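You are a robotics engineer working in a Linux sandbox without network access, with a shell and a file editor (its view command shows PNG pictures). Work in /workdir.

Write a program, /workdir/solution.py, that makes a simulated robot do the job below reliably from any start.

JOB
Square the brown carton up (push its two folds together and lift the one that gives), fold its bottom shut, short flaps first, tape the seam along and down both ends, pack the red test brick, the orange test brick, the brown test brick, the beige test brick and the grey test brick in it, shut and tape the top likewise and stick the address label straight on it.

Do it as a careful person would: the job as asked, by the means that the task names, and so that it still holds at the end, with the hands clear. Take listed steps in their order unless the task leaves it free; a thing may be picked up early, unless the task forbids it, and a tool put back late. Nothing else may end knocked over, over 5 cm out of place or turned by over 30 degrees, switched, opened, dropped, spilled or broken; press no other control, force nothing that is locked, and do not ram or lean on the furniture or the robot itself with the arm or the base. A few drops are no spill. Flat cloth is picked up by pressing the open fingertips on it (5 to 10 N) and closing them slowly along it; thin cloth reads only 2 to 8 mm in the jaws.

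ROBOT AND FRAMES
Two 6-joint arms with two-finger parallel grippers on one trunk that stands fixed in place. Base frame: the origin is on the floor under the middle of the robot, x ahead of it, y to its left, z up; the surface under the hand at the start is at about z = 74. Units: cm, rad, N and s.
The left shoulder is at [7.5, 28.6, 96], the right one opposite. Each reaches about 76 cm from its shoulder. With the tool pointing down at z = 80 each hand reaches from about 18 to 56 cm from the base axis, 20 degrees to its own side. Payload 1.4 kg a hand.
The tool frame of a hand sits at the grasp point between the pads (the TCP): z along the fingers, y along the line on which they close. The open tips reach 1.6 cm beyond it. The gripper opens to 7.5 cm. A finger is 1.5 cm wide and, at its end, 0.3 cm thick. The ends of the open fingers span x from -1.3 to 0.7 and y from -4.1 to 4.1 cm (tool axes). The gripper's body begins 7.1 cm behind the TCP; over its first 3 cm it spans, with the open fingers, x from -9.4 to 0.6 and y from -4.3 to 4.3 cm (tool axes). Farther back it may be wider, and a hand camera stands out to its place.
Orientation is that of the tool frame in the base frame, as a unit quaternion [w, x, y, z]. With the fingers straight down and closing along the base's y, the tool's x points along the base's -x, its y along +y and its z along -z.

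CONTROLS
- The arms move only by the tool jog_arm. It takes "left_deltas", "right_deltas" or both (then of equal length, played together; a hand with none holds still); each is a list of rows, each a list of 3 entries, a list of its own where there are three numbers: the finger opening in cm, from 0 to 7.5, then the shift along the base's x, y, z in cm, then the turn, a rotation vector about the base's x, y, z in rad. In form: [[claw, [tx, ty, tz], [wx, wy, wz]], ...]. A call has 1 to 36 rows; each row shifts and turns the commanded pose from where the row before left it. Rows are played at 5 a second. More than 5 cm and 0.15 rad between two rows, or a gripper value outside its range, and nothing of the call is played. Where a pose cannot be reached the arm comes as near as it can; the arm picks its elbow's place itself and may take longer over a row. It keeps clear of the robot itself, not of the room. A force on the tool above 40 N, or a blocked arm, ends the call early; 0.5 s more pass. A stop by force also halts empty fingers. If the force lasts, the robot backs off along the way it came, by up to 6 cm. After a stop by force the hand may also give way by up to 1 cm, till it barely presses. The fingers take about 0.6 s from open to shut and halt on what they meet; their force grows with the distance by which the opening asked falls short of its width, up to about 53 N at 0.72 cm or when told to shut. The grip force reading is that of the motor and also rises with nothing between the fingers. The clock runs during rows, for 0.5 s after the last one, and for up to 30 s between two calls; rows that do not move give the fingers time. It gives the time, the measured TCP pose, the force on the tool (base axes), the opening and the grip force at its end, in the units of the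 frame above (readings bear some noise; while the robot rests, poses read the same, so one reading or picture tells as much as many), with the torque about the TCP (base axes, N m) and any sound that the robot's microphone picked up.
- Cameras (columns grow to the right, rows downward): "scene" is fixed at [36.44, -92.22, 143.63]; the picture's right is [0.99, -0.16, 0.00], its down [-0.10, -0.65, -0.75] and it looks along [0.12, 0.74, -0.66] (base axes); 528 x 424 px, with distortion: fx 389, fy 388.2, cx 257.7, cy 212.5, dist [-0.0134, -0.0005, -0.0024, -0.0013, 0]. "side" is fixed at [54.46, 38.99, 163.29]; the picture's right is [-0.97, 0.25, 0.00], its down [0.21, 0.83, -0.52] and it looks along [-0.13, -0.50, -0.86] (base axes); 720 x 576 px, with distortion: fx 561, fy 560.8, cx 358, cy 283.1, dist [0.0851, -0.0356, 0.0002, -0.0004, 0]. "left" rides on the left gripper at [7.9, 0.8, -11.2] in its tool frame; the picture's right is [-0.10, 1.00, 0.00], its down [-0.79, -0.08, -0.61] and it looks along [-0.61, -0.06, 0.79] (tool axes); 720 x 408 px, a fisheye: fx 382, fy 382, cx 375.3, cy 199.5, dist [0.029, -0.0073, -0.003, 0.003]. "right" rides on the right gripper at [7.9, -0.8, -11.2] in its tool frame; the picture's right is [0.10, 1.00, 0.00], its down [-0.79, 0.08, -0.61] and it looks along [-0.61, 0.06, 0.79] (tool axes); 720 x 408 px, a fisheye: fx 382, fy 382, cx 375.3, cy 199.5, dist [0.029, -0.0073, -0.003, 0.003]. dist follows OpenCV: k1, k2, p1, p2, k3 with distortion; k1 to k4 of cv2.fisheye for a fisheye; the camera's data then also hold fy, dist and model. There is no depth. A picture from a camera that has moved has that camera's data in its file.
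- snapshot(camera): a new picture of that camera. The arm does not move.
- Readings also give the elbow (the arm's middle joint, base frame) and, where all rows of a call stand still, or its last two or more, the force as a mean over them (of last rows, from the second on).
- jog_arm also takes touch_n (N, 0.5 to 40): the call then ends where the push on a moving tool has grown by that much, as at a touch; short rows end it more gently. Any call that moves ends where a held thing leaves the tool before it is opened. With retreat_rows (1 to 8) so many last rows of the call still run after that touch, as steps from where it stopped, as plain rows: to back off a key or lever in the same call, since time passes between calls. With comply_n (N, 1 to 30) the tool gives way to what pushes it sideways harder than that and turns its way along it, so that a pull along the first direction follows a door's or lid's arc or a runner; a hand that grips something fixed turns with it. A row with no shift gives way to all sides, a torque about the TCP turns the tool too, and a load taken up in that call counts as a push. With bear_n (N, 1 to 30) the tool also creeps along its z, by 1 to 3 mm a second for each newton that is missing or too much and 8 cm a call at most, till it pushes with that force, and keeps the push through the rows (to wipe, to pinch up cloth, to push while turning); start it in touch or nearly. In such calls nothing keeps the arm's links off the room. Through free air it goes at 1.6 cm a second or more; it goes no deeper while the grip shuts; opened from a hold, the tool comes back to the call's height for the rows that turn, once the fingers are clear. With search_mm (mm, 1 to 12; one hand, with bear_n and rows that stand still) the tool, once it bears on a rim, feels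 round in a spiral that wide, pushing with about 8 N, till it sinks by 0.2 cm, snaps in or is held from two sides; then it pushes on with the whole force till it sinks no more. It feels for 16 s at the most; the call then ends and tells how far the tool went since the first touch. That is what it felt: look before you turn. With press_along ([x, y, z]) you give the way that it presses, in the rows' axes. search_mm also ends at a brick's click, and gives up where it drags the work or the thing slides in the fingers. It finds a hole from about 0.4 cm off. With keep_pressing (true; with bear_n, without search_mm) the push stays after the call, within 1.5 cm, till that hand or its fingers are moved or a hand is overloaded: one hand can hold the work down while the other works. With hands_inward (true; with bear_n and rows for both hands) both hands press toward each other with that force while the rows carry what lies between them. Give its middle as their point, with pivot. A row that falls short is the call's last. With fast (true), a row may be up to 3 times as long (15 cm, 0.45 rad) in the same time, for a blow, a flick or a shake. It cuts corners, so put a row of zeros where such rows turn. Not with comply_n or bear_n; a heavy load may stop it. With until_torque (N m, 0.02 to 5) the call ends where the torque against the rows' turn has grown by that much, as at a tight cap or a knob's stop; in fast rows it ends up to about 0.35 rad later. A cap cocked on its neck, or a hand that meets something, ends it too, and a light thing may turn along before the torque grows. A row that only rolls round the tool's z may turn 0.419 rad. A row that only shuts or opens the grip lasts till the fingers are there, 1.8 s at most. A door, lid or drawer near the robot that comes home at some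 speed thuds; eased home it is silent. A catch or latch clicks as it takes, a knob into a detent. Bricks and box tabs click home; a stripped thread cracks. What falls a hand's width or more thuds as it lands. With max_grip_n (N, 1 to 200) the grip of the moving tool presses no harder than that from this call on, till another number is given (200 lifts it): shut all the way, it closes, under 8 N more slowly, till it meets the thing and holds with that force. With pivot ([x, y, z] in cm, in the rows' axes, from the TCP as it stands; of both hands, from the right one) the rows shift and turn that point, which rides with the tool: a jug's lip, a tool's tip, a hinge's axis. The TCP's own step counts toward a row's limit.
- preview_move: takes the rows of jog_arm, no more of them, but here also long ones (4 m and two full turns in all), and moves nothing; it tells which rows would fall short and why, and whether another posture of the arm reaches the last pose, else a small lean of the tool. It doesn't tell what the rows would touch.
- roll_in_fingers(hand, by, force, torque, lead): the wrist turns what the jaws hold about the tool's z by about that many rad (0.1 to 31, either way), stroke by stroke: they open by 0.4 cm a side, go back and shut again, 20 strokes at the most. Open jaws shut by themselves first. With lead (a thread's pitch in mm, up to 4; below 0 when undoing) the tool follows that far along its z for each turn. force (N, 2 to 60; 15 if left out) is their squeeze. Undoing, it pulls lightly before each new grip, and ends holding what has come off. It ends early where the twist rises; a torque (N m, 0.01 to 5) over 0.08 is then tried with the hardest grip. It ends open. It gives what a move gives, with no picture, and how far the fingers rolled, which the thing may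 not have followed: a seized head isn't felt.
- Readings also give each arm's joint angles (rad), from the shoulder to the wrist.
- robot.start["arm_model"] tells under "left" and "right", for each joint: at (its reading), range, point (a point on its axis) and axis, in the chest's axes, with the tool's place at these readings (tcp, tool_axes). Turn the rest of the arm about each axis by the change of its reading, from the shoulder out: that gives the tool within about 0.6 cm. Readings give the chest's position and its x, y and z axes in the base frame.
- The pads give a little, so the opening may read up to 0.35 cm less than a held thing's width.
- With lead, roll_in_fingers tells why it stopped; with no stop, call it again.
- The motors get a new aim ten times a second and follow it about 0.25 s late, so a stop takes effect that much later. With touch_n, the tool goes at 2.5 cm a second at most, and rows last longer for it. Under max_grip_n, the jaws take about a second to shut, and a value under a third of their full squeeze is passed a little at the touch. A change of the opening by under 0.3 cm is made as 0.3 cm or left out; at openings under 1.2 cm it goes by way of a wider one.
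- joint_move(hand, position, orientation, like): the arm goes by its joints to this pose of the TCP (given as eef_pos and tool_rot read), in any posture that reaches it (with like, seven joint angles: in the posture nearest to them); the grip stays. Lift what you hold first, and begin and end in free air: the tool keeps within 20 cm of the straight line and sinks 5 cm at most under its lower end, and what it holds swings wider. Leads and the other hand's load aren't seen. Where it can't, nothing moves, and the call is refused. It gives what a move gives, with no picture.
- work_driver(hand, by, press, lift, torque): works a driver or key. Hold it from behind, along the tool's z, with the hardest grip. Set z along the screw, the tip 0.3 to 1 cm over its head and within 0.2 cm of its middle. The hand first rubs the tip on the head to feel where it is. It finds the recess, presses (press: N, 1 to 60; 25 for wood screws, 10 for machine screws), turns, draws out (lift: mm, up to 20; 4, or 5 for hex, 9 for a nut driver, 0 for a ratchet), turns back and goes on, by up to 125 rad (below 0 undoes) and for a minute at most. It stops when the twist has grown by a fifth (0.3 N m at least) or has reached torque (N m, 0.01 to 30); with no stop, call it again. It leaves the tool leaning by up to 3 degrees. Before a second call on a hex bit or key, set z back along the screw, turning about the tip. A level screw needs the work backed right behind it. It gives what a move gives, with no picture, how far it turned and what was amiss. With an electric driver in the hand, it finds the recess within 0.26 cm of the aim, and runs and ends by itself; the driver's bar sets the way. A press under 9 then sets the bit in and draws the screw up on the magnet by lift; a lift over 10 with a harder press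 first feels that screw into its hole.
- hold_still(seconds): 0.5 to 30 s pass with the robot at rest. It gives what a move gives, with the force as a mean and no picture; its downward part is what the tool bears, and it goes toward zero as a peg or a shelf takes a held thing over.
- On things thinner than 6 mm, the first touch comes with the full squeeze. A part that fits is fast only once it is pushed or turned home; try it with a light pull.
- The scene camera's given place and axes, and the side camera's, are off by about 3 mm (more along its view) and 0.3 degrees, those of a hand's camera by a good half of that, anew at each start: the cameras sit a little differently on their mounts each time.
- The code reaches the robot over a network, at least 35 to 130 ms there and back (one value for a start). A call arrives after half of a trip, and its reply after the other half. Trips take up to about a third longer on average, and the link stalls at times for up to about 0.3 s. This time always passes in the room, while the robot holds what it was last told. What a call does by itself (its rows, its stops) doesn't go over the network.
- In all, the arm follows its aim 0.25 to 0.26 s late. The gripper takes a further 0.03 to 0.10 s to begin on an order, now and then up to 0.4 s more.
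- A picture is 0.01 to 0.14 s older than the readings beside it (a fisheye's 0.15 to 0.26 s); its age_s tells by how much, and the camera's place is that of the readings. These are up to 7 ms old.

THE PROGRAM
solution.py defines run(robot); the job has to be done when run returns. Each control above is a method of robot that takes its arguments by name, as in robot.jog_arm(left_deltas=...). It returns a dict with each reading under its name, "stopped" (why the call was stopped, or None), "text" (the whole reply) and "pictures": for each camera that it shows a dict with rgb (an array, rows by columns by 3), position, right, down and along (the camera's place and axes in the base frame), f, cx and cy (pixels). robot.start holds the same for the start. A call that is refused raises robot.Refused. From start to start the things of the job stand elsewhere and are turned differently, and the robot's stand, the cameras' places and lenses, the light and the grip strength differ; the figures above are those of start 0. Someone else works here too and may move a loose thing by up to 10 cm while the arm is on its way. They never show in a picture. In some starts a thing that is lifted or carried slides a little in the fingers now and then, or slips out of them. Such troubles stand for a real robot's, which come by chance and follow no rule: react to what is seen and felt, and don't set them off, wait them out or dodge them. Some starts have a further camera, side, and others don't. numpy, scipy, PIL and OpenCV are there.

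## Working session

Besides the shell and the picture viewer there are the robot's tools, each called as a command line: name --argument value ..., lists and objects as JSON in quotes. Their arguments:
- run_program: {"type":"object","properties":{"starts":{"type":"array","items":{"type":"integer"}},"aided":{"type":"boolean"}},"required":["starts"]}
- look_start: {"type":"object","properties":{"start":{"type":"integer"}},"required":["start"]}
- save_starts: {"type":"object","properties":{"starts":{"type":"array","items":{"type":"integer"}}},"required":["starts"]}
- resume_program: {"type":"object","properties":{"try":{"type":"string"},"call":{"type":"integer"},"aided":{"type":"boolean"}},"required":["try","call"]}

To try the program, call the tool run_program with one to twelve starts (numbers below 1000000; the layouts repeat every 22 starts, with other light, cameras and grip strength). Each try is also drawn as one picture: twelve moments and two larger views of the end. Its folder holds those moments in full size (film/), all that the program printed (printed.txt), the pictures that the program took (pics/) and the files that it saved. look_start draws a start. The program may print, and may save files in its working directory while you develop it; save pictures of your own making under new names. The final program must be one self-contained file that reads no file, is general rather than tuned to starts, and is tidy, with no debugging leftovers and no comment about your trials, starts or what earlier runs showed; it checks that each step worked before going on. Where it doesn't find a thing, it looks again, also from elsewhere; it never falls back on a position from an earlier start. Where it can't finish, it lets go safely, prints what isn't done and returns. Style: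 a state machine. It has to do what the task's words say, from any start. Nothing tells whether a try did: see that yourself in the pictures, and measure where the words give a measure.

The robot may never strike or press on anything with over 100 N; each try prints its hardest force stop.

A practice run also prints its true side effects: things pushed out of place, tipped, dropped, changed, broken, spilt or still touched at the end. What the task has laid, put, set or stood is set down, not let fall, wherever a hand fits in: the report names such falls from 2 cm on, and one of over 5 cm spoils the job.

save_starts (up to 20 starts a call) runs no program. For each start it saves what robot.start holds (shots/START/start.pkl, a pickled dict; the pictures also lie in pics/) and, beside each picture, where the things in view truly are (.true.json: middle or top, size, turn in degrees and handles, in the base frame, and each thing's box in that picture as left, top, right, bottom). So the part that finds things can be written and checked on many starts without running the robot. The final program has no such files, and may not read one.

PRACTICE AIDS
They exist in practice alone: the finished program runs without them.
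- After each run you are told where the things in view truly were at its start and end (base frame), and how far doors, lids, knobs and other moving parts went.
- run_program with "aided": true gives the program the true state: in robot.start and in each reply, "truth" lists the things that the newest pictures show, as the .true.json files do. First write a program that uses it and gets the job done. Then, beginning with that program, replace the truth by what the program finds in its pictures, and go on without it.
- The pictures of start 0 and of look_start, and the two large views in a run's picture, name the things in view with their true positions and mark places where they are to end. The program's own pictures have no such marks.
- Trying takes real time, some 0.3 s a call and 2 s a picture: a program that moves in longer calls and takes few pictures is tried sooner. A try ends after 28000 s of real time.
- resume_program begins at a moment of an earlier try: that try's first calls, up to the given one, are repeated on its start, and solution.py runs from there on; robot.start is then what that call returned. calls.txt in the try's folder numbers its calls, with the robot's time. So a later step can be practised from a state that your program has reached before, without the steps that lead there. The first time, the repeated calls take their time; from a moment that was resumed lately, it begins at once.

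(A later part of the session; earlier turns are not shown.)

```bash
cd /workdir; cat src/c_shapes.py src/d_eyes.py
```

```text
# Colours as the logarithms of red over green and green over blue, lit and shaded, with the range of the
# logarithm of brightness. All are taken relative to the table, which cancels the light and the camera's cast.
COLOURS = {
    "card": ((0.29, 0.39), (0.36, 0.50), (-1.0, 0.6)),
    "red": ((0.70, 0.22), (0.95, 0.29), (-1.4, 0.1)),
    "orange": ((0.58, 0.52), (0.69, 0.74), (-1.2, 0.3)),
    "brown": ((0.33, 0.25), (0.45, 0.35), (-1.4, -0.1)),
    "beige": ((0.22, 0.39), (0.26, 0.48), (-0.7, 0.6)),
    "grey": ((0.11, 0.09), (0.10, 0.07), (-0.9, 0.3)),
    "white": ((0.06, 0.04), (0.14, 0.12), (0.35, 1.2)),
    "plastic": ((0.75, 0.05), (1.25, 0.25), (-1.0, 0.5)),
    "tape": ((0.38, 0.55), (0.62, 1.00), (-1.0, 0.5)),
    "hole": (None, None, (-9, -0.8)),
}


def likeness(features, colour):
    """From 0 to 1: how well pixels (brightness and two colour ratios) match a colour."""
    lit, shaded, (dark, bright) = COLOURS[colour]
    miss = (np.maximum(dark - features[..., 0], 0) + np.maximum(features[..., 0] - bright, 0)) ** 2 / 0.2 ** 2
    if lit:
        span, off = np.float32(shaded) - np.float32(lit), features[..., 1:] - np.float32(lit)
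        off = off - np.clip(off @ span / (span @ span), 0, 1)[..., None] * span
        miss = miss + (off ** 2).sum(-1) / (0.045 + 0.1 * math.hypot(*lit)) ** 2
    return np.exp(-0.5 * miss ** 1.5)


class Prism:
    """A convex outline, counter-clockwise in the x-y plane, drawn out along z; it keeps points along its edges."""

    def __init__(self, outline, low, high, colour, spacing=0.8):
        outline = np.array(outline, float)
        n = len(outline)
        sides = np.roll(outline, -1, 0) - outline
        normals = np.array([unit((dy, -dx, 0)) for dx, dy in sides])
        self.normals = np.vstack([normals, -Z, Z])
        self.offsets = np.r_[(normals[:, :2] * outline).sum(1), -low, high]
        self.corners = np.array([(*p, z) for z in (low, high) for p in outline])
        self.colour = colour
        edges = [(i + k * n, (i + 1) % n + k * n, i, n + k) for i in range(n) for k in (0, 1)]
        edges += [(i, i + n, i, (i - 1) % n) for i in range(n) if high - low > spacing]
        marks = []
        for a, b, *faces in edges:
            a, b = self.corners[a], self.corners[b]
            count = max(1, round(np.linalg.norm(b - a) / spacing))
            marks += [(*(a + (k + 0.5) / count * (b - a)), *unit(b - a), *faces) for k in range(count)]
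        marks = np.array(marks)
        self.points, self.ways, self.faces = marks[:, :3], marks[:, 3:6], marks[:, 6:].astype(int)

    def contour(self, eye):
        """The edge points on the outline as seen from a place, and the way out across it at each."""
        front = (self.normals @ eye > self.offsets)[self.faces]
        keep = front[:, 0] != front[:, 1]
        points = self.points[keep]
        out = np.cross(self.ways[keep], points - eye)
        out *= np.sign((out * self.normals[self.faces[keep]].sum(1)).sum(1))[:, None]
        return points, out / np.maximum(np.linalg.norm(out, axis=1), 1e-9)[:, None]

    def hit(self, eye, points):
        """At what fraction of the way from the eye to each point the ray enters; infinite where it misses."""
        rates = (points - eye) @ self.normals.T
        at = (self.offsets - self.normals @ eye) / np.where(np.abs(rates) < 1e-9, 1e-9, rates)
        enter, leave = np.where(rates < 0, at, 0).max(1), np.where(rates < 0, np.inf, at).min(1)
        return np.where(enter < leave, enter, np.inf)


def slab(xs, ys, zs, colour, spacing=0.8):
    return Prism([(xs[0], ys[0]), (xs[1], ys[0]), (xs[1], ys[1]), (xs[0], ys[1])], *zs, colour, spacing)


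def disc(x, y, radius, zs, colour, sides=24):
    angles = np.linspace(0, 2 * np.pi, sides, endpoint=False)
    return Prism(np.c_[x + radius * np.cos(angles), y + radius * np.sin(angles)], *zs, colour, 1.5)


# The carton's frame lies in the middle of its upper opening: x across the seam and away from the robot, y along it.
LENGTH, WIDTH, WALL, FLAP, BOARD = 24.7, 17.7, 10.1, 8.6, 0.35
SHORT, LONG = 12.2, 8.7  # from the middle to the hinges of the short and the long flaps
SKIN = (-BOARD / 2, BOARD / 2)
WALLS = (slab(SKIN, (-12.2, 12.2), (-WALL, 0), "card", 1.0), slab(SKIN, (-8.7, 8.7), (0.3 - WALL, -0.3), "card", 1.0))
FLAPS = (slab(SKIN, (-11.9, 11.9), (0, FLAP), "card", 1.0), slab(SKIN, (-8.2, 8.2), (0, FLAP), "card", 1.0))
SPREAD, SHUT = (0, 0, 0, 0), (90, 90, 90, 90)


def carton(pose, upper, lower, angle=90):
    """The carton's panels; its flaps' angles go far, left, near, right, and angle is that between its walls."""
    across = 17 * (turn(Z, angle) @ -Y)
    near_left, near_right = vec(-8.5, 12, 0), vec(-8.5, -12, 0)
    corners = (near_right + across, near_left + across, near_left, near_right)
    parts = []
    for i in range(4):
        a, b = corners[i], corners[(i + 1) % 4]
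        out = unit(np.cross(b - a, Z))
        wall = pose * Pose((a + b) / 2 + BOARD / 2 * out, frame(Z, out))
        sunk = BOARD * (i % 2)
        parts += [(wall, WALLS[i % 2]), (wall * Pose(-sunk * Z, turn(Y, -upper[i])), FLAPS[i % 2]),
                  (wall * Pose((sunk - WALL) * Z, turn(Y, 180 + lower[i])), FLAPS[i % 2])]
    return parts


LYING = Pose((-WALL / 2, 0, WIDTH / 2), turn(Y, -90))  # the carton's frame above the middle of the wall it lies on

BRICK = vec(9.0, 4.2, 3.2)
BRICK_COLOURS = ("red", "orange", "brown", "beige", "grey")
BRICK_BODIES = {c: slab(*np.outer(BRICK, (-0.5, 0.5)), c, 0.6) for c in BRICK_COLOURS}
BRICK_HOLES = [disc(x, 0, 0.7, (1.58, 1.62), "hole", 10) for x in (-2.6, 0, 2.6)]


def brick(pose, colour):
    return [(pose, part) for part in (BRICK_BODIES[colour], *BRICK_HOLES)]


# The gun's frame lies in its roller: x from the handle towards the roller, y towards the roll.
ROLLER, ROLL, BALANCE = 1.2, vec(-10.45, 5.9, 0), vec(-12, 5, 0)
HANDLE = [(a * x, a * y) for a in (1, -1) for x, y in ((1.05, -1.3), (1.05, 1.3), (0.75, 1.6), (-0.75, 1.6))]
GUN = [(Pose((0, 3.2, 0), frame(X, Y)), Prism(HANDLE, -29.2, -16.6, "plastic")),
       (Pose(ROLL), disc(0, 0, 5.33, (-2.4, 2.5), "tape")), (Pose(ROLL), disc(0, 0, 3.6, (2.5, 2.55), "plastic")),
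       (Pose(), disc(0, 0, ROLLER, (2.5, 2.6), "hole", 12))]

LABEL = slab((-5.7, 5.7), (-3.8, 3.8), (-0.02, 0.02), "white")
LABEL_HEIGHT, FEEDER = 7.5, vec(11.8, 12, 7.5)


def gun_lying(x, y, yaw):
    """The gun on its side with the middle of its roll at a place on the table."""
    return level((x, y, TABLE + 2.9), yaw) * Pose(-ROLL)


def on_table(numbers, height=0.0):
    return level((*numbers[:2], TABLE + height), numbers[2])


def flat_shape(numbers):
    return carton(on_table(numbers) * LYING, SPREAD, SPREAD, 2)


def tube_shape(numbers):
    """The carton lying with both ends open; the fourth number is the angle between its walls."""
    return carton(on_table(numbers) * LYING, SPREAD, SPREAD, numbers[3])


def rim(taped, numbers):
    """The frame of the standing carton, which rests on its taped bottom or else on the edges of its open flaps."""
    return on_table(numbers, WALL + (BOARD if taped else FLAP))


def standing_shape(taped, numbers):
    """After the place and the angle between the walls come the angles of the upper flaps."""
    return carton(rim(taped, numbers) * Pose((0, 8.5 * math.cos(math.radians(numbers[3])), 0)), numbers[4:], SHUT if taped else SPREAD, numbers[3])


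def brick_shape(colour, numbers):
    return brick(on_table(numbers, BRICK[2] / 2), colour)


def gun_shape(numbers):
    return [(gun_lying(*numbers) * pose, part) for pose, part in GUN]


def label_shape(numbers):
    return [(on_table(numbers, LABEL_HEIGHT), LABEL)]


class Fitted:
    """Counts the outline points that the latest fit had in view, and those that lay on an edge."""

    seen = matched = 0

    def sure(self, count, share=0.55):
        return self.matched >= count and self.matched >= share * self.seen


class Thing(Fitted):
    """Something in the pictures: shape(numbers) lists its prisms with their poses, and x, y and yaw come first."""

    def __init__(self, shape, numbers, spread=()):
        self.shape, self.numbers = shape, np.array(numbers, float)
        self.spread = np.r_[np.tile((10, 10, 30), len(numbers) > len(spread)), spread]
        self.expected = self.numbers.copy()

    def parts(self):
        return self.shape(self.numbers)


class Shot(Fitted):
    """A picture in terms of brightness and colour ratios, with the camera that took it and what the arms hide."""

    def __init__(self, name, picture, rig):
        self.name, self.picture = name, picture
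        self.given = Pose(picture["position"], np.column_stack([picture[k] for k in ("right", "down", "along")]))
        self.joints = {h: rig.joints(h) for h in HANDS}
        self.widths = {h: rig.width(h) for h in HANDS}
        self.wobble = np.zeros(6)
        logs = np.log(cv2.GaussianBlur(np.float32(picture["rgb"]), (0, 0), 0.7) + 8)
        self.features = np.dstack([logs.mean(2), logs[..., 0] - logs[..., 1], logs[..., 1] - logs[..., 2]])
        self.pose = self.free = None
        self.maps = {}

    def place(self, error, wobble):
        """Where the camera truly was, given its calibration and this picture's own small error."""
        pose = self.given
        if self.name in HANDS:
            arm, joints = Arm(self.name, error[6:]), self.joints[self.name]
            pose = arm.chain(joints + arm.offsets)[0] * NOMINAL[self.name].chain(joints)[0].inv() * pose
        return pose * nudge(error[:6] + wobble)

    def project(self, points):
        local = (np.asarray(points, np.float32) - np.float32(self.pose.p)) @ np.float32(self.pose.R)
        x, y, z = np.moveaxis(local, -1, 0)
        lens = self.picture
        k = [float(v) for v in lens.get("dist", np.zeros(5))]
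        if lens.get("model") == "fisheye":
            r = np.hypot(x, y) + 1e-9
            t = np.minimum(np.arctan2(r, z), 1.5)
            s = t * t
            gain = t * (1 + s * (k[0] + s * (k[1] + s * (k[2] + s * k[3])))) / r
            x, y = x * gain, y * gain
        else:
            z = np.maximum(z, 0.9 * np.hypot(x, y) + 1e-6)
            x, y = x / z, y / z
            s = x * x + y * y
            gain = 1 + s * (k[0] + s * (k[1] + s * k[4]))
            x, y = (x * gain + 2 * k[2] * x * y + k[3] * (s + 2 * x * x), y * gain + k[2] * (s + 2 * y * y) + 2 * k[3] * x * y)
        return np.float32(np.stack([lens["f"] * x + lens["cx"], lens.get("fy", lens["f"]) * y + lens["cy"]], -1) - 0.5)

    def scale(self, points):
        """Pixels per cm at these points."""
        return self.picture["f"] / np.linalg.norm(np.asarray(points) - self.pose.p, axis=-1)

    @staticmethod
    def sample(image, pixels):
        """The image at a grid of pixels; zero outside it."""
        return cv2.remap(image, np.float32(pixels), None, cv2.INTER_LINEAR)

    def mask_arms(self):
        free = np.ones(self.features.shape[:2], np.float32)
        for hand, arm in ARMS.items():
            balls = arm_balls(hand, arm.chain(self.joints[hand] + arm.offsets)[0], self.widths[hand])
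            own = hand == self.name
            balls = balls[self.pose.inv()(balls[:, :3])[:, 2] > (2 if own else 0)]
            radii = (balls[:, 3] + (0.35 if own else 1.0)) * self.scale(balls[:, :3])
            for (u, v), radius in zip(self.project(balls[:, :3]), radii):
                cv2.circle(free, (int(u), int(v)), int(radius), 0, -1)
        free[:2], free[-2:], free[:, :2], free[:, -2:] = 0, 0, 0, 0
        self.free = free

    def table_colour(self):
        spots = self.project(np.dstack([*np.mgrid[34:70:1.5, -70:40:1.5], np.full((24, 74), TABLE)]))
        values = self.sample(self.features, spots)[self.sample(self.free, spots) > 0.99]
        warmth = values[:, 1] + values[:, 2]
        return np.median(values[warmth < np.quantile(warmth, 0.35)], 0)

    def like(self, colour):
        if colour not in self.maps:
            self.maps[colour] = np.float32(likeness(self.features, colour))
        return self.maps[colour]

    def outline(self, parts, others=()):
        """For each prism, the points in view at which its colour ends: its index, points in its frame, ways out."""
        eye = self.pose.p
        found = [prism.contour(pose.inv()(eye)) for pose, prism in parts]
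        owner = np.concatenate([np.full(len(points), i) for i, (points, _) in enumerate(found)])
        local = np.vstack([points for points, _ in found])
        points = np.vstack([pose(points) for (pose, _), (points, _) in zip(parts, found)])
        out = np.vstack([out @ pose.R.T for (pose, _), (_, out) in zip(parts, found)])
        colours = np.array([prism.colour for _, prism in parts])[owner]
        near = 1 - 0.4 / np.linalg.norm(points - eye, axis=1)
        keep = np.ones(len(points), bool)
        for i, (pose, prism) in enumerate([*parts, *others]):
            back = pose.inv()
            beside = prism.hit(back(eye), back(points + 0.25 * out))
            keep &= np.where((colours == prism.colour) & (i < len(parts)), np.isinf(beside), beside > near) | (owner == i)
            keep &= (prism.hit(back(eye), back(points)) > near) | (owner == i) | (colours == "hole")
        return owner[keep], local[keep], points[keep], out[keep]

    def edges(self, parts, others, reach):
        """Looks across the outline, within reach cm, for the step from each prism's colour to another.

        Gives the points (prism's index, own frame), the normals in the picture, the offsets found and their weights."""
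        owner, local, points, out = self.outline(parts, others)
        pixels = self.project(points)
        normals = self.project(points + 0.2 * out) - pixels
        normals /= np.maximum(np.linalg.norm(normals, axis=1), 1e-6)[:, None]
        keep = self.sample(self.free, pixels[None])[0] > 0.99 if len(pixels) else np.zeros(0, bool)
        owner, local, points, pixels, normals = (a[keep] for a in (owner, local, points, pixels, normals))
        if not len(owner):
            return None
        span = np.maximum(reach * self.scale(points), 2.0)
        steps = np.arange(-math.ceil(span.max()) - 3, math.ceil(span.max()) + 3.1, 0.5)
        lines = pixels[:, None] + steps[:, None] * normals[:, None]
        profile, free = self.sample(self.features, lines), self.sample(self.free, lines) > 0.99
        like = np.zeros(free.shape)
        for i in np.unique(owner):
            like[owner == i] = likeness(profile[owner == i], parts[i][1].colour)
        change = np.linalg.norm((profile[:, 7:-3] - profile[:, 3:-7]) * (0.5, 1, 1), axis=2)
        inside, outside = np.maximum(like[:, :-10], like[:, 2:-8]), like[:, 10:]
        quality = np.sqrt(np.minimum(change, 1) * inside * (1 - 0.85 * outside)) * free[:, :-10] * free[:, 10:]
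        peaks = change >= np.maximum(np.roll(change, 1, 1), np.roll(change, -1, 1))
        best = (quality * peaks * np.exp(-0.5 * (steps[5:-5] / span[:, None]) ** 2))[:, 1:-1].argmax(1) + 1
        rows = np.arange(len(best))
        before, at, after = (change[rows, best + k] for k in (-1, 0, 1))
        offsets = steps[5:-5][best] + np.clip(0.25 * (before - after) / (before - 2 * at + after - 1e-6), -0.5, 0.5)
        return owner, local, normals, offsets, np.clip((quality[rows, best] - 0.12) / 0.15, 0, 1)

    def probes(self, parts, depth, others=()):
        """Pairs of points just within and just outside the outline, by colour."""
        owner, _, points, out = self.outline(parts, others)
        colours = np.array([prism.colour for _, prism in parts])[owner]
        depths = np.where(colours == "hole", 0.6, depth)[:, None]
        return {c: ((points - depths * out)[colours == c], (points + depths * out)[colours == c]) for c in set(colours)}

    def agreement(self, probes, shifts):
        """How well the probes match the picture, for each of many shifts of them."""
        total = np.zeros(len(shifts))
        for colour, pair in probes.items():
            inner, outer = (self.project(np.float32(p[::2]) + np.float32(shifts)[:, None]) for p in pair)
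            free = self.sample(self.free, inner) * self.sample(self.free, outer)
            total += (free * (self.sample(self.like(colour), inner) - self.sample(self.like(colour), outer) - 0.2)).sum(1)
        return total


class Eyes:
    """Takes pictures, finds things in them, and calibrates the cameras and the arms' joints against each other."""

    FIXED = vec(0.25, 0.25, 0.4, 0.25, 0.25, 0.25)  # how far off a camera may sit, in cm and degrees
    RIDING = np.r_[0.15, 0.15, 0.2, 0.15, 0.15, 0.15, 0.6, 0.6, 0.6, 4, 2.5, 2.5, 0.6, 0.6, 0.6]  # then the arm's own errors
    WOBBLE = vec(0.15, 0.15, 0.15, 0.25, 0.25, 0.25)

    def __init__(self, robot, rig):
        self.robot, self.rig = robot, rig
        self.fixed = [name for name in robot.start["pictures"] if name not in HANDS]
        self.errors = {name: np.zeros(15 if name in HANDS else 6) for name in (*self.fixed, *HANDS)}
        self.tints = {}

    def shoot(self, *names):
        return [self.develop(name, self.robot.snapshot(camera=name)["pictures"][name]) for name in names]

    def develop(self, name, picture):
        shot = Shot(name, picture, self.rig)
        shot.pose = shot.place(self.errors[name], shot.wobble)
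        shot.mask_arms()
        if name not in self.tints:
            self.tints[name] = shot.table_colour()
        shot.features -= self.tints[name]
        return shot

    def search(self, thing, shots, reach, spin, step=1.0, others=()):
        """Moves a thing to where its outline matches best on a grid of places and turns. Gives the score."""
        along = np.arange(-reach, reach + 1e-6, step)
        shifts = np.array([(x, y, 0) for x in along for y in along])
        size = np.ptp(np.vstack([pose(prism.corners) for pose, prism in thing.parts()]), axis=0).max()
        best = (-np.inf,)
        for yaw in np.linspace(-spin, spin, 2 * math.ceil(math.radians(spin) * size / 2 / step / 1.3) + 1):
            numbers = thing.numbers.copy()
            numbers[2] += yaw
            parts = thing.shape(numbers)
            scores = sum(shot.agreement(shot.probes(parts, 0.3 + step / 2, others), shifts) for shot in shots)
            numbers[:2] += shifts[scores.argmax(), :2]
            if scores.max() > best[0]:
                best = (scores.max(), numbers)
        thing.numbers = best[1]
        return best[0]

    def fit(self, things, shots, reaches=(1.2, 0.8, 0.5, 0.3, 0.3), calibrate=(), loose=1.0, others=(), moving=True):
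        """Adjusts things, each picture's own error and the cameras named till the outlines lie on the edges seen."""
        blocks = [(t.numbers, t.expected, t.spread if moving else t.spread * 1e-4) for t in things]
        blocks += [(s.wobble, 0, self.WOBBLE * (loose if s.name in HANDS else 0.3)) for s in shots]
        blocks += [(self.errors[name], 0, self.RIDING if name in HANDS else self.FIXED) for name in calibrate]
        ends = np.cumsum([len(block[0]) for block in blocks])
        slots = [slice(end - len(block[0]), end) for end, block in zip(ends, blocks)]
        for reach in reaches:
            shapes = [[t.shape(t.numbers + d) for d in 0.05 * np.eye(len(t.numbers) + 1, len(t.numbers), -1)] for t in things]
            rows, offsets, weights, sigmas, whose = [], [], [], [], []
            for j, shot in enumerate(shots):
                error = self.errors[shot.name]
                shot.pose = shot.place(error, shot.wobble)
                cameras = [(slots[len(things) + j], [shot.pose * nudge(d) for d in 0.05 * np.eye(6)])]
                if shot.name in calibrate:
                    cameras += [(slots[len(things) + len(shots) + calibrate.index(shot.name)],
                                 [shot.place(error + d, shot.wobble) for d in 0.05 * np.eye(len(error))])]
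                for i, variants in enumerate(shapes):
                    rest = [part for k, v in enumerate(shapes) if k != i for part in v[0]]
                    found = shot.edges(variants[0], [*rest, *others], reach)
                    if found is None:
                        continue
                    owner, local, normals, offset, weight = found
                    points, *moved = (np.einsum("nij,nj->ni", np.array([pose.R for pose, _ in parts])[owner], local)
                                      + np.array([pose.p for pose, _ in parts])[owner] for parts in variants)
                    pixels = shot.project(points)
                    slope = np.stack([((shot.project(points + 0.1 * d) - pixels) * normals).sum(1) / 0.1 for d in np.eye(3)], 1)
                    row = np.zeros((len(points), ends[-1]))
                    for slot, places in [(slots[i], moved)] + [(s, [(shot.pose * p.inv())(points) for p in poses]) for s, poses in cameras]:
                        row[:, slot] = np.stack([((place - points) * slope).sum(1) / 0.05 for place in places], 1)
                    rows.append(row)
                    offsets.append(offset)
                    weights.append(weight)
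                    sigmas.append(np.hypot(0.6, 0.1 * shot.scale(points)))
                    whose.append(np.full((len(points), 2), (i, j)))
            for item in (*things, *shots):
                item.seen = item.matched = 0
            if not rows:
                return
            rows, (offsets, weights, sigmas, whose) = np.vstack(rows), map(np.concatenate, (offsets, weights, sigmas, whose))
            prior = 1 / np.concatenate([block[2] for block in blocks]) ** 2
            pull = np.concatenate([block[1] - block[0] for block in blocks])
            step = np.zeros(ends[-1])
            for slack in (1 + 3 * reach, 1 + 2 * reach, 1 + reach, 1.3):
                w = weights / sigmas ** 2 / (1 + ((offsets - rows @ step) / sigmas / slack) ** 2) ** 2
                step = np.linalg.solve(rows.T @ (rows * w[:, None]) + np.diag(prior), rows.T @ (w * offsets) + prior * pull)
            for (values, _, _), slot in zip(blocks, slots):
                values += step[slot]
            good = (weights > 0.3) & (np.abs(offsets - rows @ step) < 2.2 * sigmas)
            for column, items in zip(whose.T, (things, shots)):
                for i, item in enumerate(items):
                    item.seen, item.matched = int((column == i).sum()), int(good[column == i].sum())
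        for shot in shots:
            shot.pose = shot.place(self.errors[shot.name], shot.wobble)

    def spots(self, colour, shots, region, height, size, count):
        """The likeliest places of a patch of colour, about size cm wide, at a height over a region of the table."""
        grid = np.mgrid[region[0]:region[1]:0.5, region[2]:region[3]:0.5]
        points = np.dstack([*grid, np.full(grid.shape[1:], height)])
        free = [shot.sample(shot.free, shot.project(points)) for shot in shots]
        votes = sum(f * shot.sample(shot.like(colour), shot.project(points)) for f, shot in zip(free, shots)) / (sum(free) + 0.3)
        votes = cv2.GaussianBlur(votes, (0, 0), size * 0.7) - 0.6 * cv2.GaussianBlur(votes, (0, 0), size * 2.5)
        peaks = np.argwhere((votes == cv2.dilate(votes, np.ones((7, 7)))) & (votes > 0.06))
        return [points[i, j, :2] for i, j in sorted(peaks, key=lambda p: -votes[p[0], p[1]])[:count]]

    def best(self, candidates, shots, reach, spin, step=1.0, others=()):
        """Of several guesses at a thing, the one that the pictures bear out best, fitted to them."""
        if not candidates:
            return None
        thing = max(candidates, key=lambda t: self.search(t, shots, reach, spin, step, others))
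        thing.expected[:3] = thing.numbers[:3]
        self.fit([thing], shots, others=others)
        return thing

    def refind(self, thing, shots, count, others=(), wide=12):
        """Fits a thing to new pictures, near where it was or else farther off. Tells whether it was found."""
        before, fits = thing.numbers.copy(), []
        for reach, spin, step in ((1.5, 6, 0.75), (wide, 5 * wide, 1.0)):
            thing.numbers = before.copy()
            self.best([thing], shots, reach, spin, step, others)
            if thing.sure(count, 0.75):
                return True
            if thing.sure(count):
                fits.append((thing.matched, thing.numbers))
        thing.numbers = max(fits, key=lambda fit: fit[0])[1] if fits else before
        return bool(fits)

    def align(self, shot, things):
        """Finds where a hand's camera, not yet calibrated, stood towards things whose places are known."""
        parts = [part for thing in things for part in thing.parts()]
        along = np.arange(-6, 6.1, 0.75)
        shifts = np.array([(x, y, 0) for x in along for y in along])
        start, best = shot.place(self.errors[shot.name], np.zeros(6)), (-np.inf,)
        centre = np.r_[(start.p + start.R[:, 2] * 25)[:2], TABLE]
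        for angle, rise in itertools.product((-5, 0, 5), (-2, 0, 2)):
            shot.pose = start.turned(turn(Z, angle), centre).shifted(rise * Z)
            scores = shot.agreement(shot.probes(parts, 0.8), shifts)
            if scores.max() > best[0]:
                best = (scores.max(), shot.pose.shifted(-shifts[scores.argmax()]))
        change = start.inv() * best[1]
        shot.wobble = np.r_[change.p, np.degrees(rotvec(change.R))]
        self.fit(things, [shot], (2.0, 1.5, 1.2, 0.8), loose=25, moving=False)

    def calibrate(self, things, shots):
        """Works out the errors of the cameras and arms from pictures of things that the fixed cameras have found."""
        for shot in shots:
            if shot.name in HANDS:
                self.align(shot, things)
        self.fit(things, shots, (1.0, 0.6, 0.4), loose=25)
        good = [shot for shot in shots if shot.name not in HANDS or shot.sure(60, 0.6)]
        self.fit(things, good, (0.5, 0.5), calibrate=tuple(self.errors))
        for shot in shots:
            shot.wobble[:] = 0
        self.fit(things, shots, (1.0, 0.6, 0.4, 0.3), calibrate=tuple(self.errors))
        for hand in HANDS:
            self.rig.calibrate(hand, self.errors[hand][6:])
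        for shot in shots:
            shot.mask_arms()
        return all(sum(shot.name == hand and shot.sure(60, 0.65) for shot in shots) >= 3 for hand in HANDS)
```

```bash
cd /workdir; cat src/e_job.py src/f_gun.py src/g_square.py src/z_job.py
```

```text
class Setback(Exception):
    """A step did not work out; the state named, or else the same one, is to be tried next."""

    def __init__(self, reason, state=None):
        super().__init__(reason)
        self.state = state


def other(hand):
    return HANDS[hand == "left"]


def body_points(parts):
    """Spheres of no size along the edges of a thing's parts."""
    points = np.vstack([pose(prism.points[::2]) for pose, prism in parts])
    return np.c_[points, np.zeros(len(points))]


VIEWS = (  # poses of the left and the right hand from which their cameras cover the table
    (Pose((33, 24, 100), heading(-5, 72)), Pose((33, -52, 100), heading(-15, 75))),
    (Pose((42, 28, 98), frame((0.2, -0.2, -1), Y)), Pose((44, -28, 98), frame((0.25, 0, -1), Y))),
    (Pose((42, 6, 98), frame((0.3, 0, -1), (-0.5, -1, 0))), Pose((38, -44, 97), heading(55, 62))),
    (Pose((40, 10, 97), heading(-72, 52)), Pose((28, -36, 97), heading(10, 52))),
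)


class Bench:
    """What is known about the things on the table, and the ways of finding them."""

    def __init__(self, robot):
        self.robot, self.rig = robot, Rig(robot)
        self.eyes = Eyes(robot, self.rig)
        self.carton = self.gun = self.label = None
        self.bricks = {}

    def find_bricks(self, shots):
        for colour in BRICK_COLOURS:
            if colour not in self.bricks:
                spots = self.eyes.spots(colour, shots, (22, 78, -25, 52), TABLE + 2.5, 4, 3)
                guesses = [Thing(partial(brick_shape, colour), (*spot, 0)) for spot in spots]
                found = self.eyes.best(guesses, shots, 3, 90, 0.75, self.carton.parts())
                if found and found.sure(20 * math.sqrt(len(shots))):
                    self.bricks[colour] = found

    def find_gun(self, shots, spin=60):
        spots = self.eyes.spots("plastic", shots, (28, 85, -92, -20), TABLE + 5.5, 5, 3)
        found = self.eyes.best([Thing(gun_shape, (*spot, 15)) for spot in spots], shots, 2.25, spin, 0.75, self.carton.parts())
        return found if found and found.sure(40) else None

    def find_label(self, shots):
        spots = self.eyes.spots("white", shots, (46, 76, -15, 35), TABLE + LABEL_HEIGHT, 6, 4)
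        found = self.eyes.best([Thing(label_shape, (*spot, 0)) for spot in spots], shots, 3, 50, 0.75)
        return found if found and found.sure(60, 0.7) else None

    def survey(self):
        """Looks at the table from several sides, finds everything and calibrates the arms on it."""
        rig, eyes = self.rig, self.eyes
        shots = [eyes.develop(name, picture) for name, picture in rig.last.get("pictures", {}).items() if name in eyes.errors]
        self.bricks = {}
        for left, right in VIEWS:
            lower = -2.0 * self.tries * Z
            rig.glide(left=left.shifted(lower), right=right.shifted(lower))
            rig.wait(0.5)
            shots += eyes.shoot("scene", *HANDS)
        fixed = [shot for shot in shots if shot.name not in HANDS]
        self.carton = eyes.best([Thing(flat_shape, (45, -17, 10))], fixed[-2:], 21, 32, 1.5)
        if not self.carton.sure(60):
            raise Setback("the carton was not found")
        self.find_bricks(fixed[:4])
        self.gun = self.find_gun(fixed[-2:])
        if not eyes.calibrate([t for t in (self.carton, self.gun, *self.bricks.values()) if t], shots):
            raise Setback("the hands' cameras could not be matched with the table")
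        self.bricks = {colour: thing for colour, thing in self.bricks.items() if thing.sure(150, 0.65)}
        self.find_bricks(shots)
        self.gun = self.gun if self.gun and self.gun.sure(150) else self.find_gun(shots)
        self.label = self.find_label(shots)
        if not self.gun or not self.label or len(self.bricks) < len(BRICK_COLOURS):
            raise Setback("not everything was found")
        self.gun_home = self.gun.numbers.copy()

    def obstacles(self, *but):
        """Blocks for the bricks on the table and the label feeder."""
        blocks = [Block(on_table(t.numbers, BRICK[2] / 2), BRICK) for colour, t in self.bricks.items() if colour not in but]
        return blocks + [Block(on_table(self.label.numbers, FEEDER[2] / 2) * Pose(2.6 * X), FEEDER)]

    def look(self, thing, *cameras, count=40, others=()):
        """Fits a thing to new pictures from the cameras named, and if they don't show it, from all cameras."""
        shots = self.eyes.shoot(*cameras)
        if self.eyes.refind(thing, shots, count, others):
            return True
        shots += self.eyes.shoot(*(name for name in self.eyes.errors if name not in cameras))
        return self.eyes.refind(thing, shots, count, others)

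    def approach(self, hand, thing, hover, claw, cameras=None, others=()):
        """Takes a hand to its pose by a thing, hover(), and follows the thing if it is seen to lie elsewhere."""
        for _ in range(4):
            pose = hover()
            self.rig.glide(claws={hand: claw}, **{hand: pose})
            self.rig.settle(**{hand: pose})
            if not self.look(thing, *(cameras or [hand]), others=others):
                return False
            distance, angle = pose.gap(hover())
            if distance < 1.5 and angle < 8:
                return True
        return False


GUN_WEIGHT = 5.0
WORK = Pose((-19.3, 3.2, -0.4), frame(turn(Y, -15) @ -Z, X))  # the grip for taping, with the camera towards the roller
CARRY = [Pose((-20.3, 3.2, -0.4), frame(turn(Y, -tilt) @ -Z, -X)) for tilt in (20, 30, 42)]  # grips for moving the gun
PARKING = ((43, -60, 30), (41, -66, 20), (48, -72, 0), (48, -78, -10))  # the first two suit both kinds of grip


class Gun(Bench):
    """Picking the tape gun up and laying it down, always with the right hand."""

    def with_gun(self, gun):
        """The command under which the hand carries the gun at a pose."""
        return ARMS["right"].lean(gun * self.gun_grip, GUN_WEIGHT * Z, gun(BALANCE))

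    def holds_gun(self):
        return 1.6 < self.rig.width("right") < 3.4 and self.rig.claw["right"] == 0

    def reach(self, grip, *places):
        """The least margin of the arm's joints for a grip on the gun lying at these places."""
        return ARMS["right"].margin(*((gun_lying(*place) * grip).shifted(rise * Z) for place in places for rise in (0, 7)))

    def take_gun(self, grip, rise=3.0):
        rig = self.rig

        def hold():
            return gun_lying(*self.gun.numbers) * grip

        if not self.approach("right", self.gun, lambda: hold().shifted(7 * Z), 6):
            raise Setback("the tape gun was not where it had been", "seek_gun")
        rig.move(right=[hold().shifted(3.5 * Z), hold()], speed=1.5, rest=2)
        rig.grip("right", 0)
        self.gun_grip, lying = grip, gun_lying(*self.gun.numbers)
        if self.holds_gun():
            rig.move(right=[self.with_gun(lying), self.with_gun(lying.shifted(rise * Z))], speed=1)
        self.check_gun()

    def check_gun(self):
        if not self.holds_gun():
            self.rig.grip("right", 6)
            self.rig.move(right=self.rig.aim["right"].shifted(8 * Z))
            raise Setback("the tape gun is not in the hand", "seek_gun")

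    def lay_gun(self, place):
        rig, lying = self.rig, gun_lying(*place)
        rig.glide(right=self.with_gun(lying.shifted(3 * Z)))
        self.check_gun()
        rig.settle(right=lying.shifted(3 * Z) * self.gun_grip)
        rig.move(right=[self.with_gun(lying.shifted(0.3 * Z)), lying * self.gun_grip], speed=0.7, rest=2)
        rig.grip("right", 6)
        rig.move(right=rig.aim["right"].shifted(7 * Z), speed=2, rest=2)
        self.gun.numbers = vec(*place)
        if not self.look(self.gun, "right"):
            raise Setback("the tape gun is not where it was laid", "seek_gun")

    def move_gun(self, place):
        self.take_gun(max(CARRY, key=lambda grip: min(self.reach(grip, self.gun.numbers, place), 20)))
        self.lay_gun(place)


SEAM = 28  # the carton's turn at the work place, at which both hands reach all along its seam
VIEW_CARTON = {"left": Pose((37, 4, 103), heading(-75, 42)), "right": Pose((32, -48, 99), heading(30, 46))}


class Squaring(Gun):
    """From the flat carton to one that stands square and bottom up at the work place."""

    def squaring_place(self):
        """Where the carton can be folded over to the left without meeting anything."""
        for y, x in itertools.product(range(-23, -40, -1), (43, 40)):
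            folded = [body_points(tube_shape((x, y, 0, angle))) for angle in (135, 157)]
            if clearance(np.vstack(folded), self.obstacles()) > 0.9:
                break
        return vec(x, y, 0)

    def work_place(self):
        """Where the carton stands while it is folded, taped and packed."""
        for y in range(-26, -38, -1):
            if clearance(body_points(carton(level((44.5, y, TABLE + WALL), SEAM), SPREAD, SHUT)), self.obstacles()) > 4.5:
                break
        return vec(44.5, y, SEAM)

    def clear_gun(self):
        """Moves the gun out of the way of the carton and the hands."""
        room = Block(on_table(self.squaring_place()) * Pose(-12 * Y), (29, 48, 40))
        lying = Block(on_table(self.carton.numbers) * Pose(-8.5 * Y), (28, 43, 40))
        self.move_gun(next((p for p in PARKING if clearance(body_points(gun_shape(p)), [room, lying]) > 0.5), PARKING[-1]))

    def slide_carton(self):
        """Slides the flat carton to its place under the open fingertips of the right hand."""
        rig, goal = self.rig, self.squaring_place()
        tool = tip(heading(0, 62), (0, -8.5, 1.0))
        if not self.approach("right", self.carton, lambda: on_table(self.carton.numbers, 9) * tool, OPEN):
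            raise Setback("the carton was not where it had been")
        start, end = on_table(self.carton.numbers), on_table(goal)
        routes = [[start, start.shifted(start.R @ vec(back, -right, 0)).turned(turn(Z, 0.3 * (goal[2] - yaw_of(start)))), end]
                  for back in (0, -4) for right in (3, 7)]

        def room(route):
            steps = [a.towards(b, t) for a, b in zip(route, route[1:]) for t in (0.4, 0.7, 1)]
            points = np.vstack([body_points(flat_shape((*s.p[:2], yaw_of(s)))) for s in steps])
            return min(clearance(points, self.obstacles()), clearance(body_points(self.gun.parts()), [Block(s * Pose(-8.5 * Y), (27.3, 41.4, 20)) for s in steps]), 2)

        route = max(routes, key=room)
        self.note("route %.1f" % room(route))
        arm = ARMS["right"]
        rig.move(right=[(start * tool).shifted(2 * Z), arm.lean(start * tool, -8 * Z)], speed=1.2, rest=2)
        rig.move(right=[arm.lean(b * tool, 2.5 * unit(b(tool.p) - a(tool.p)) - 8 * Z) for a, b in zip(route, route[1:])],
                 speed=1.2, spin=2.5, rest=2)
        rig.move(right=[rig.pose("right").shifted(-0.5 * Z), (end * tool).shifted(12 * Z)], speed=2, rest=2)
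        self.carton.numbers = goal.copy()
        if not self.look(self.carton, "right", "scene"):
            raise Setback("the carton was not seen after sliding it")
        off = self.carton.numbers - goal
        if np.hypot(*off[:2]) > 2.5 or off[1] > 1.2 or abs(off[2]) > 6:
            raise Setback("the carton did not slide to its place")
        self.carton = Thing(tube_shape, (*self.carton.numbers, 2), (40,))

    def square(self):
        """Pushes the two folds together, lifts the right one and folds the tube past square so that it stays open."""
        rig, left, right = self.rig, ARMS["left"], ARMS["right"]
        opened = self.carton.numbers[3]

        def stop(gap, height, push=0.0, down=0.0):
            place = on_table(self.carton.numbers)
            R = turn(X, -35) @ turn(Y, -15) @ frame(-Z, -X)
            return left.lean(place * tip(R, (0, 12.3 + gap, height)), place.R @ vec(0, -push, -down))

        def hook(angle, push=0.0, down=0.0, gap=0.0, rise=0.0):
            place = on_table(self.carton.numbers)
            R = turn(X, 14) @ turn(Y, -17) @ frame(-Z, -X)
            point = vec(0, -12.2 - gap, rise) + 17 * (turn(X, -angle) @ -Y)
            point[2] = max(point[2] - 0.85, rise)
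            return right.lean(place * tip(R, point + OPEN / 2 * R[:, 1]), place.R @ vec(0, push, -down), place(point))

        for _ in range(3):
            ready = {"left": stop(3 + opened / 20, 9), "right": hook(opened, gap=2, rise=8)}
            rig.glide(claws={"left": OPEN, "right": OPEN}, **ready)
            rig.settle(**ready)
            if not self.look(self.carton, *HANDS, count=60):
                raise Setback("the carton was not where it had been")
            if ready["right"].gap(hook(opened, gap=2, rise=8))[0] < 2:
                break
        rig.move(left=[stop(2, 3), stop(1.2, 0, down=6)], right=[hook(opened, gap=2, rise=2), hook(opened, gap=1.5, down=6 * (opened < 8))],
                 claws={"left": 0}, speed=1, rest=2)
        self.note("down")
        steps = [(0, 6, 3, 0), (0, 14, 1, 0), (0, 24, -2, 1.5), (12, 24, -2, 0), (20, 18, -2, 0), (30, 10, -2, 0), (45, 6, 0, 0),
                 (60, 5, 0, 0), (70, 5, 2, 0), (80, 4, 6, 0), (95, 4, 10, 0)]
        for angle, push, down, rise in [step for step in steps if step[0] > opened - 8]:
            rig.move(left=stop(0, 0, push, 6), right=hook(angle, push, down, rise=rise), speed=0.8, rest=2)
            self.note("th %d" % angle)
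        rig.move(left=[stop(3, 1), stop(12, 12), Pose((38, 14, 98), heading(-70, 45))], claws={"left": OPEN})
        rig.move(right=[hook(a, 2, down) for a, down in ((110, 8), (125, 7), (140, 6), (150, 6), (self.over_fold, 6))], speed=1, rest=4)
        self.note("over")
        rig.move(right=[hook(a) for a in (140, 120, 105, 90, 80)] + [hook(80, gap=2, rise=6)], speed=1.5, rest=5)
        self.carton.numbers[3] = self.carton.expected[3] = 90
        if not self.look(self.carton, "left", "scene", count=60):
            self.carton.numbers[3] = self.carton.expected[3] = 2
            self.look(self.carton, "left", "scene", count=60)
        self.note("rest %s" % self.carton.numbers)
        if self.carton.numbers[3] < 85:
            self.over_fold += 4 * (self.carton.numbers[3] > 60)
            raise Setback("the carton does not stay square")

    def tip_up(self, depth, bend):
        """Pinches the upper flap of the lying carton and stands the carton on its far end at the work place.

        depth is how far that end lies from the middle of the walls; the flap ends bent in by bend degrees."""
        rig, landing = self.rig, on_table(self.work_place()) * Pose((2 - WIDTH / 2, 0, 0))

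        def path(side, skew):
            start, poses = on_table(self.carton.numbers) * Pose(depth * X), []
            for part, angle, bent, lift in ((0, 0, -15, 0), (0.25, 20, -10, 2), (0.65, 40, -8, 2.5), (1, 55, -7, 2), (1, 57, -5, -0.7),
                                            (1, 68, 0.1 * bend, -0.7), (1, 80, 0.6 * bend, -0.7), (1, 90, bend, -0.7)):
                walls = start.towards(landing, part).shifted(lift * Z) * Pose(R=turn(Y, angle)) * Pose((-depth, 0, WIDTH / 2))
                flap = walls * Pose((-WALL / 2, 0, LONG), turn(Y, -bent))
                poses.append(flap * Pose((-6.8, 0, 0), turn(Z, skew) @ frame(X, side * Y)))
            return [poses[0] * Pose(-5 * Z), *poses, poses[-1] * Pose(-5 * Z)]

        way = max(itertools.product((1, -1), range(-45, 46, 15)),
                  key=lambda way: min(ARMS["right"].margin(*path(*way)), 14) - abs(way[1]) / 20)
        self.note("way %d %d" % way)
        if not self.approach("right", self.carton, lambda: path(*way)[0].shifted(5 * Z), OPEN, cameras=("left", "scene")):
            raise Setback("the carton was not where it had been")
        ahead, grip, *swing, out = path(*way)
        rig.move(right=[ahead.shifted(-1.4 * Z), grip.shifted(-1.4 * Z)], speed=1.5)
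        rig.move(right=grip.shifted(-0.5 * Z), speed=0.7, claws={"right": 0}, rest=3)
        self.note("pinched %.2f" % rig.width("right"))
        if rig.width("right") < 0.12:
            rig.move(right=ahead, claws={"right": OPEN})
            raise Setback("the flap is not in the fingers")
        rig.move(right=swing, speed=1.2, spin=4, rest=2)
        self.note("stood")
        rig.grip("right", 5)
        rig.move(right=out.turned(turn(landing.R[:, 1], -15)), speed=2)
        rig.move(right=VIEW_CARTON["right"], claws={"right": OPEN})

    def stand_up(self):
        self.tip_up(WALL / 2 + FLAP, 16)
        self.carton = Thing(partial(standing_shape, False), (*self.work_place(), 90, *SPREAD), (8, 15, 15, 15, 15))
        self.inspect()

    def inspect(self):
        """Finds the standing carton's place and its flaps' angles."""
        self.rig.glide(claws={"left": OPEN, "right": OPEN}, **VIEW_CARTON)
        self.rig.wait(0.5)
        if not self.look(self.carton, "scene", *HANDS, count=100):
            raise Setback("the carton does not stand at the work place", "seek_carton")
        self.note("inspected")


class Job(Squaring):
    over_fold = 156
    tries = 0
```

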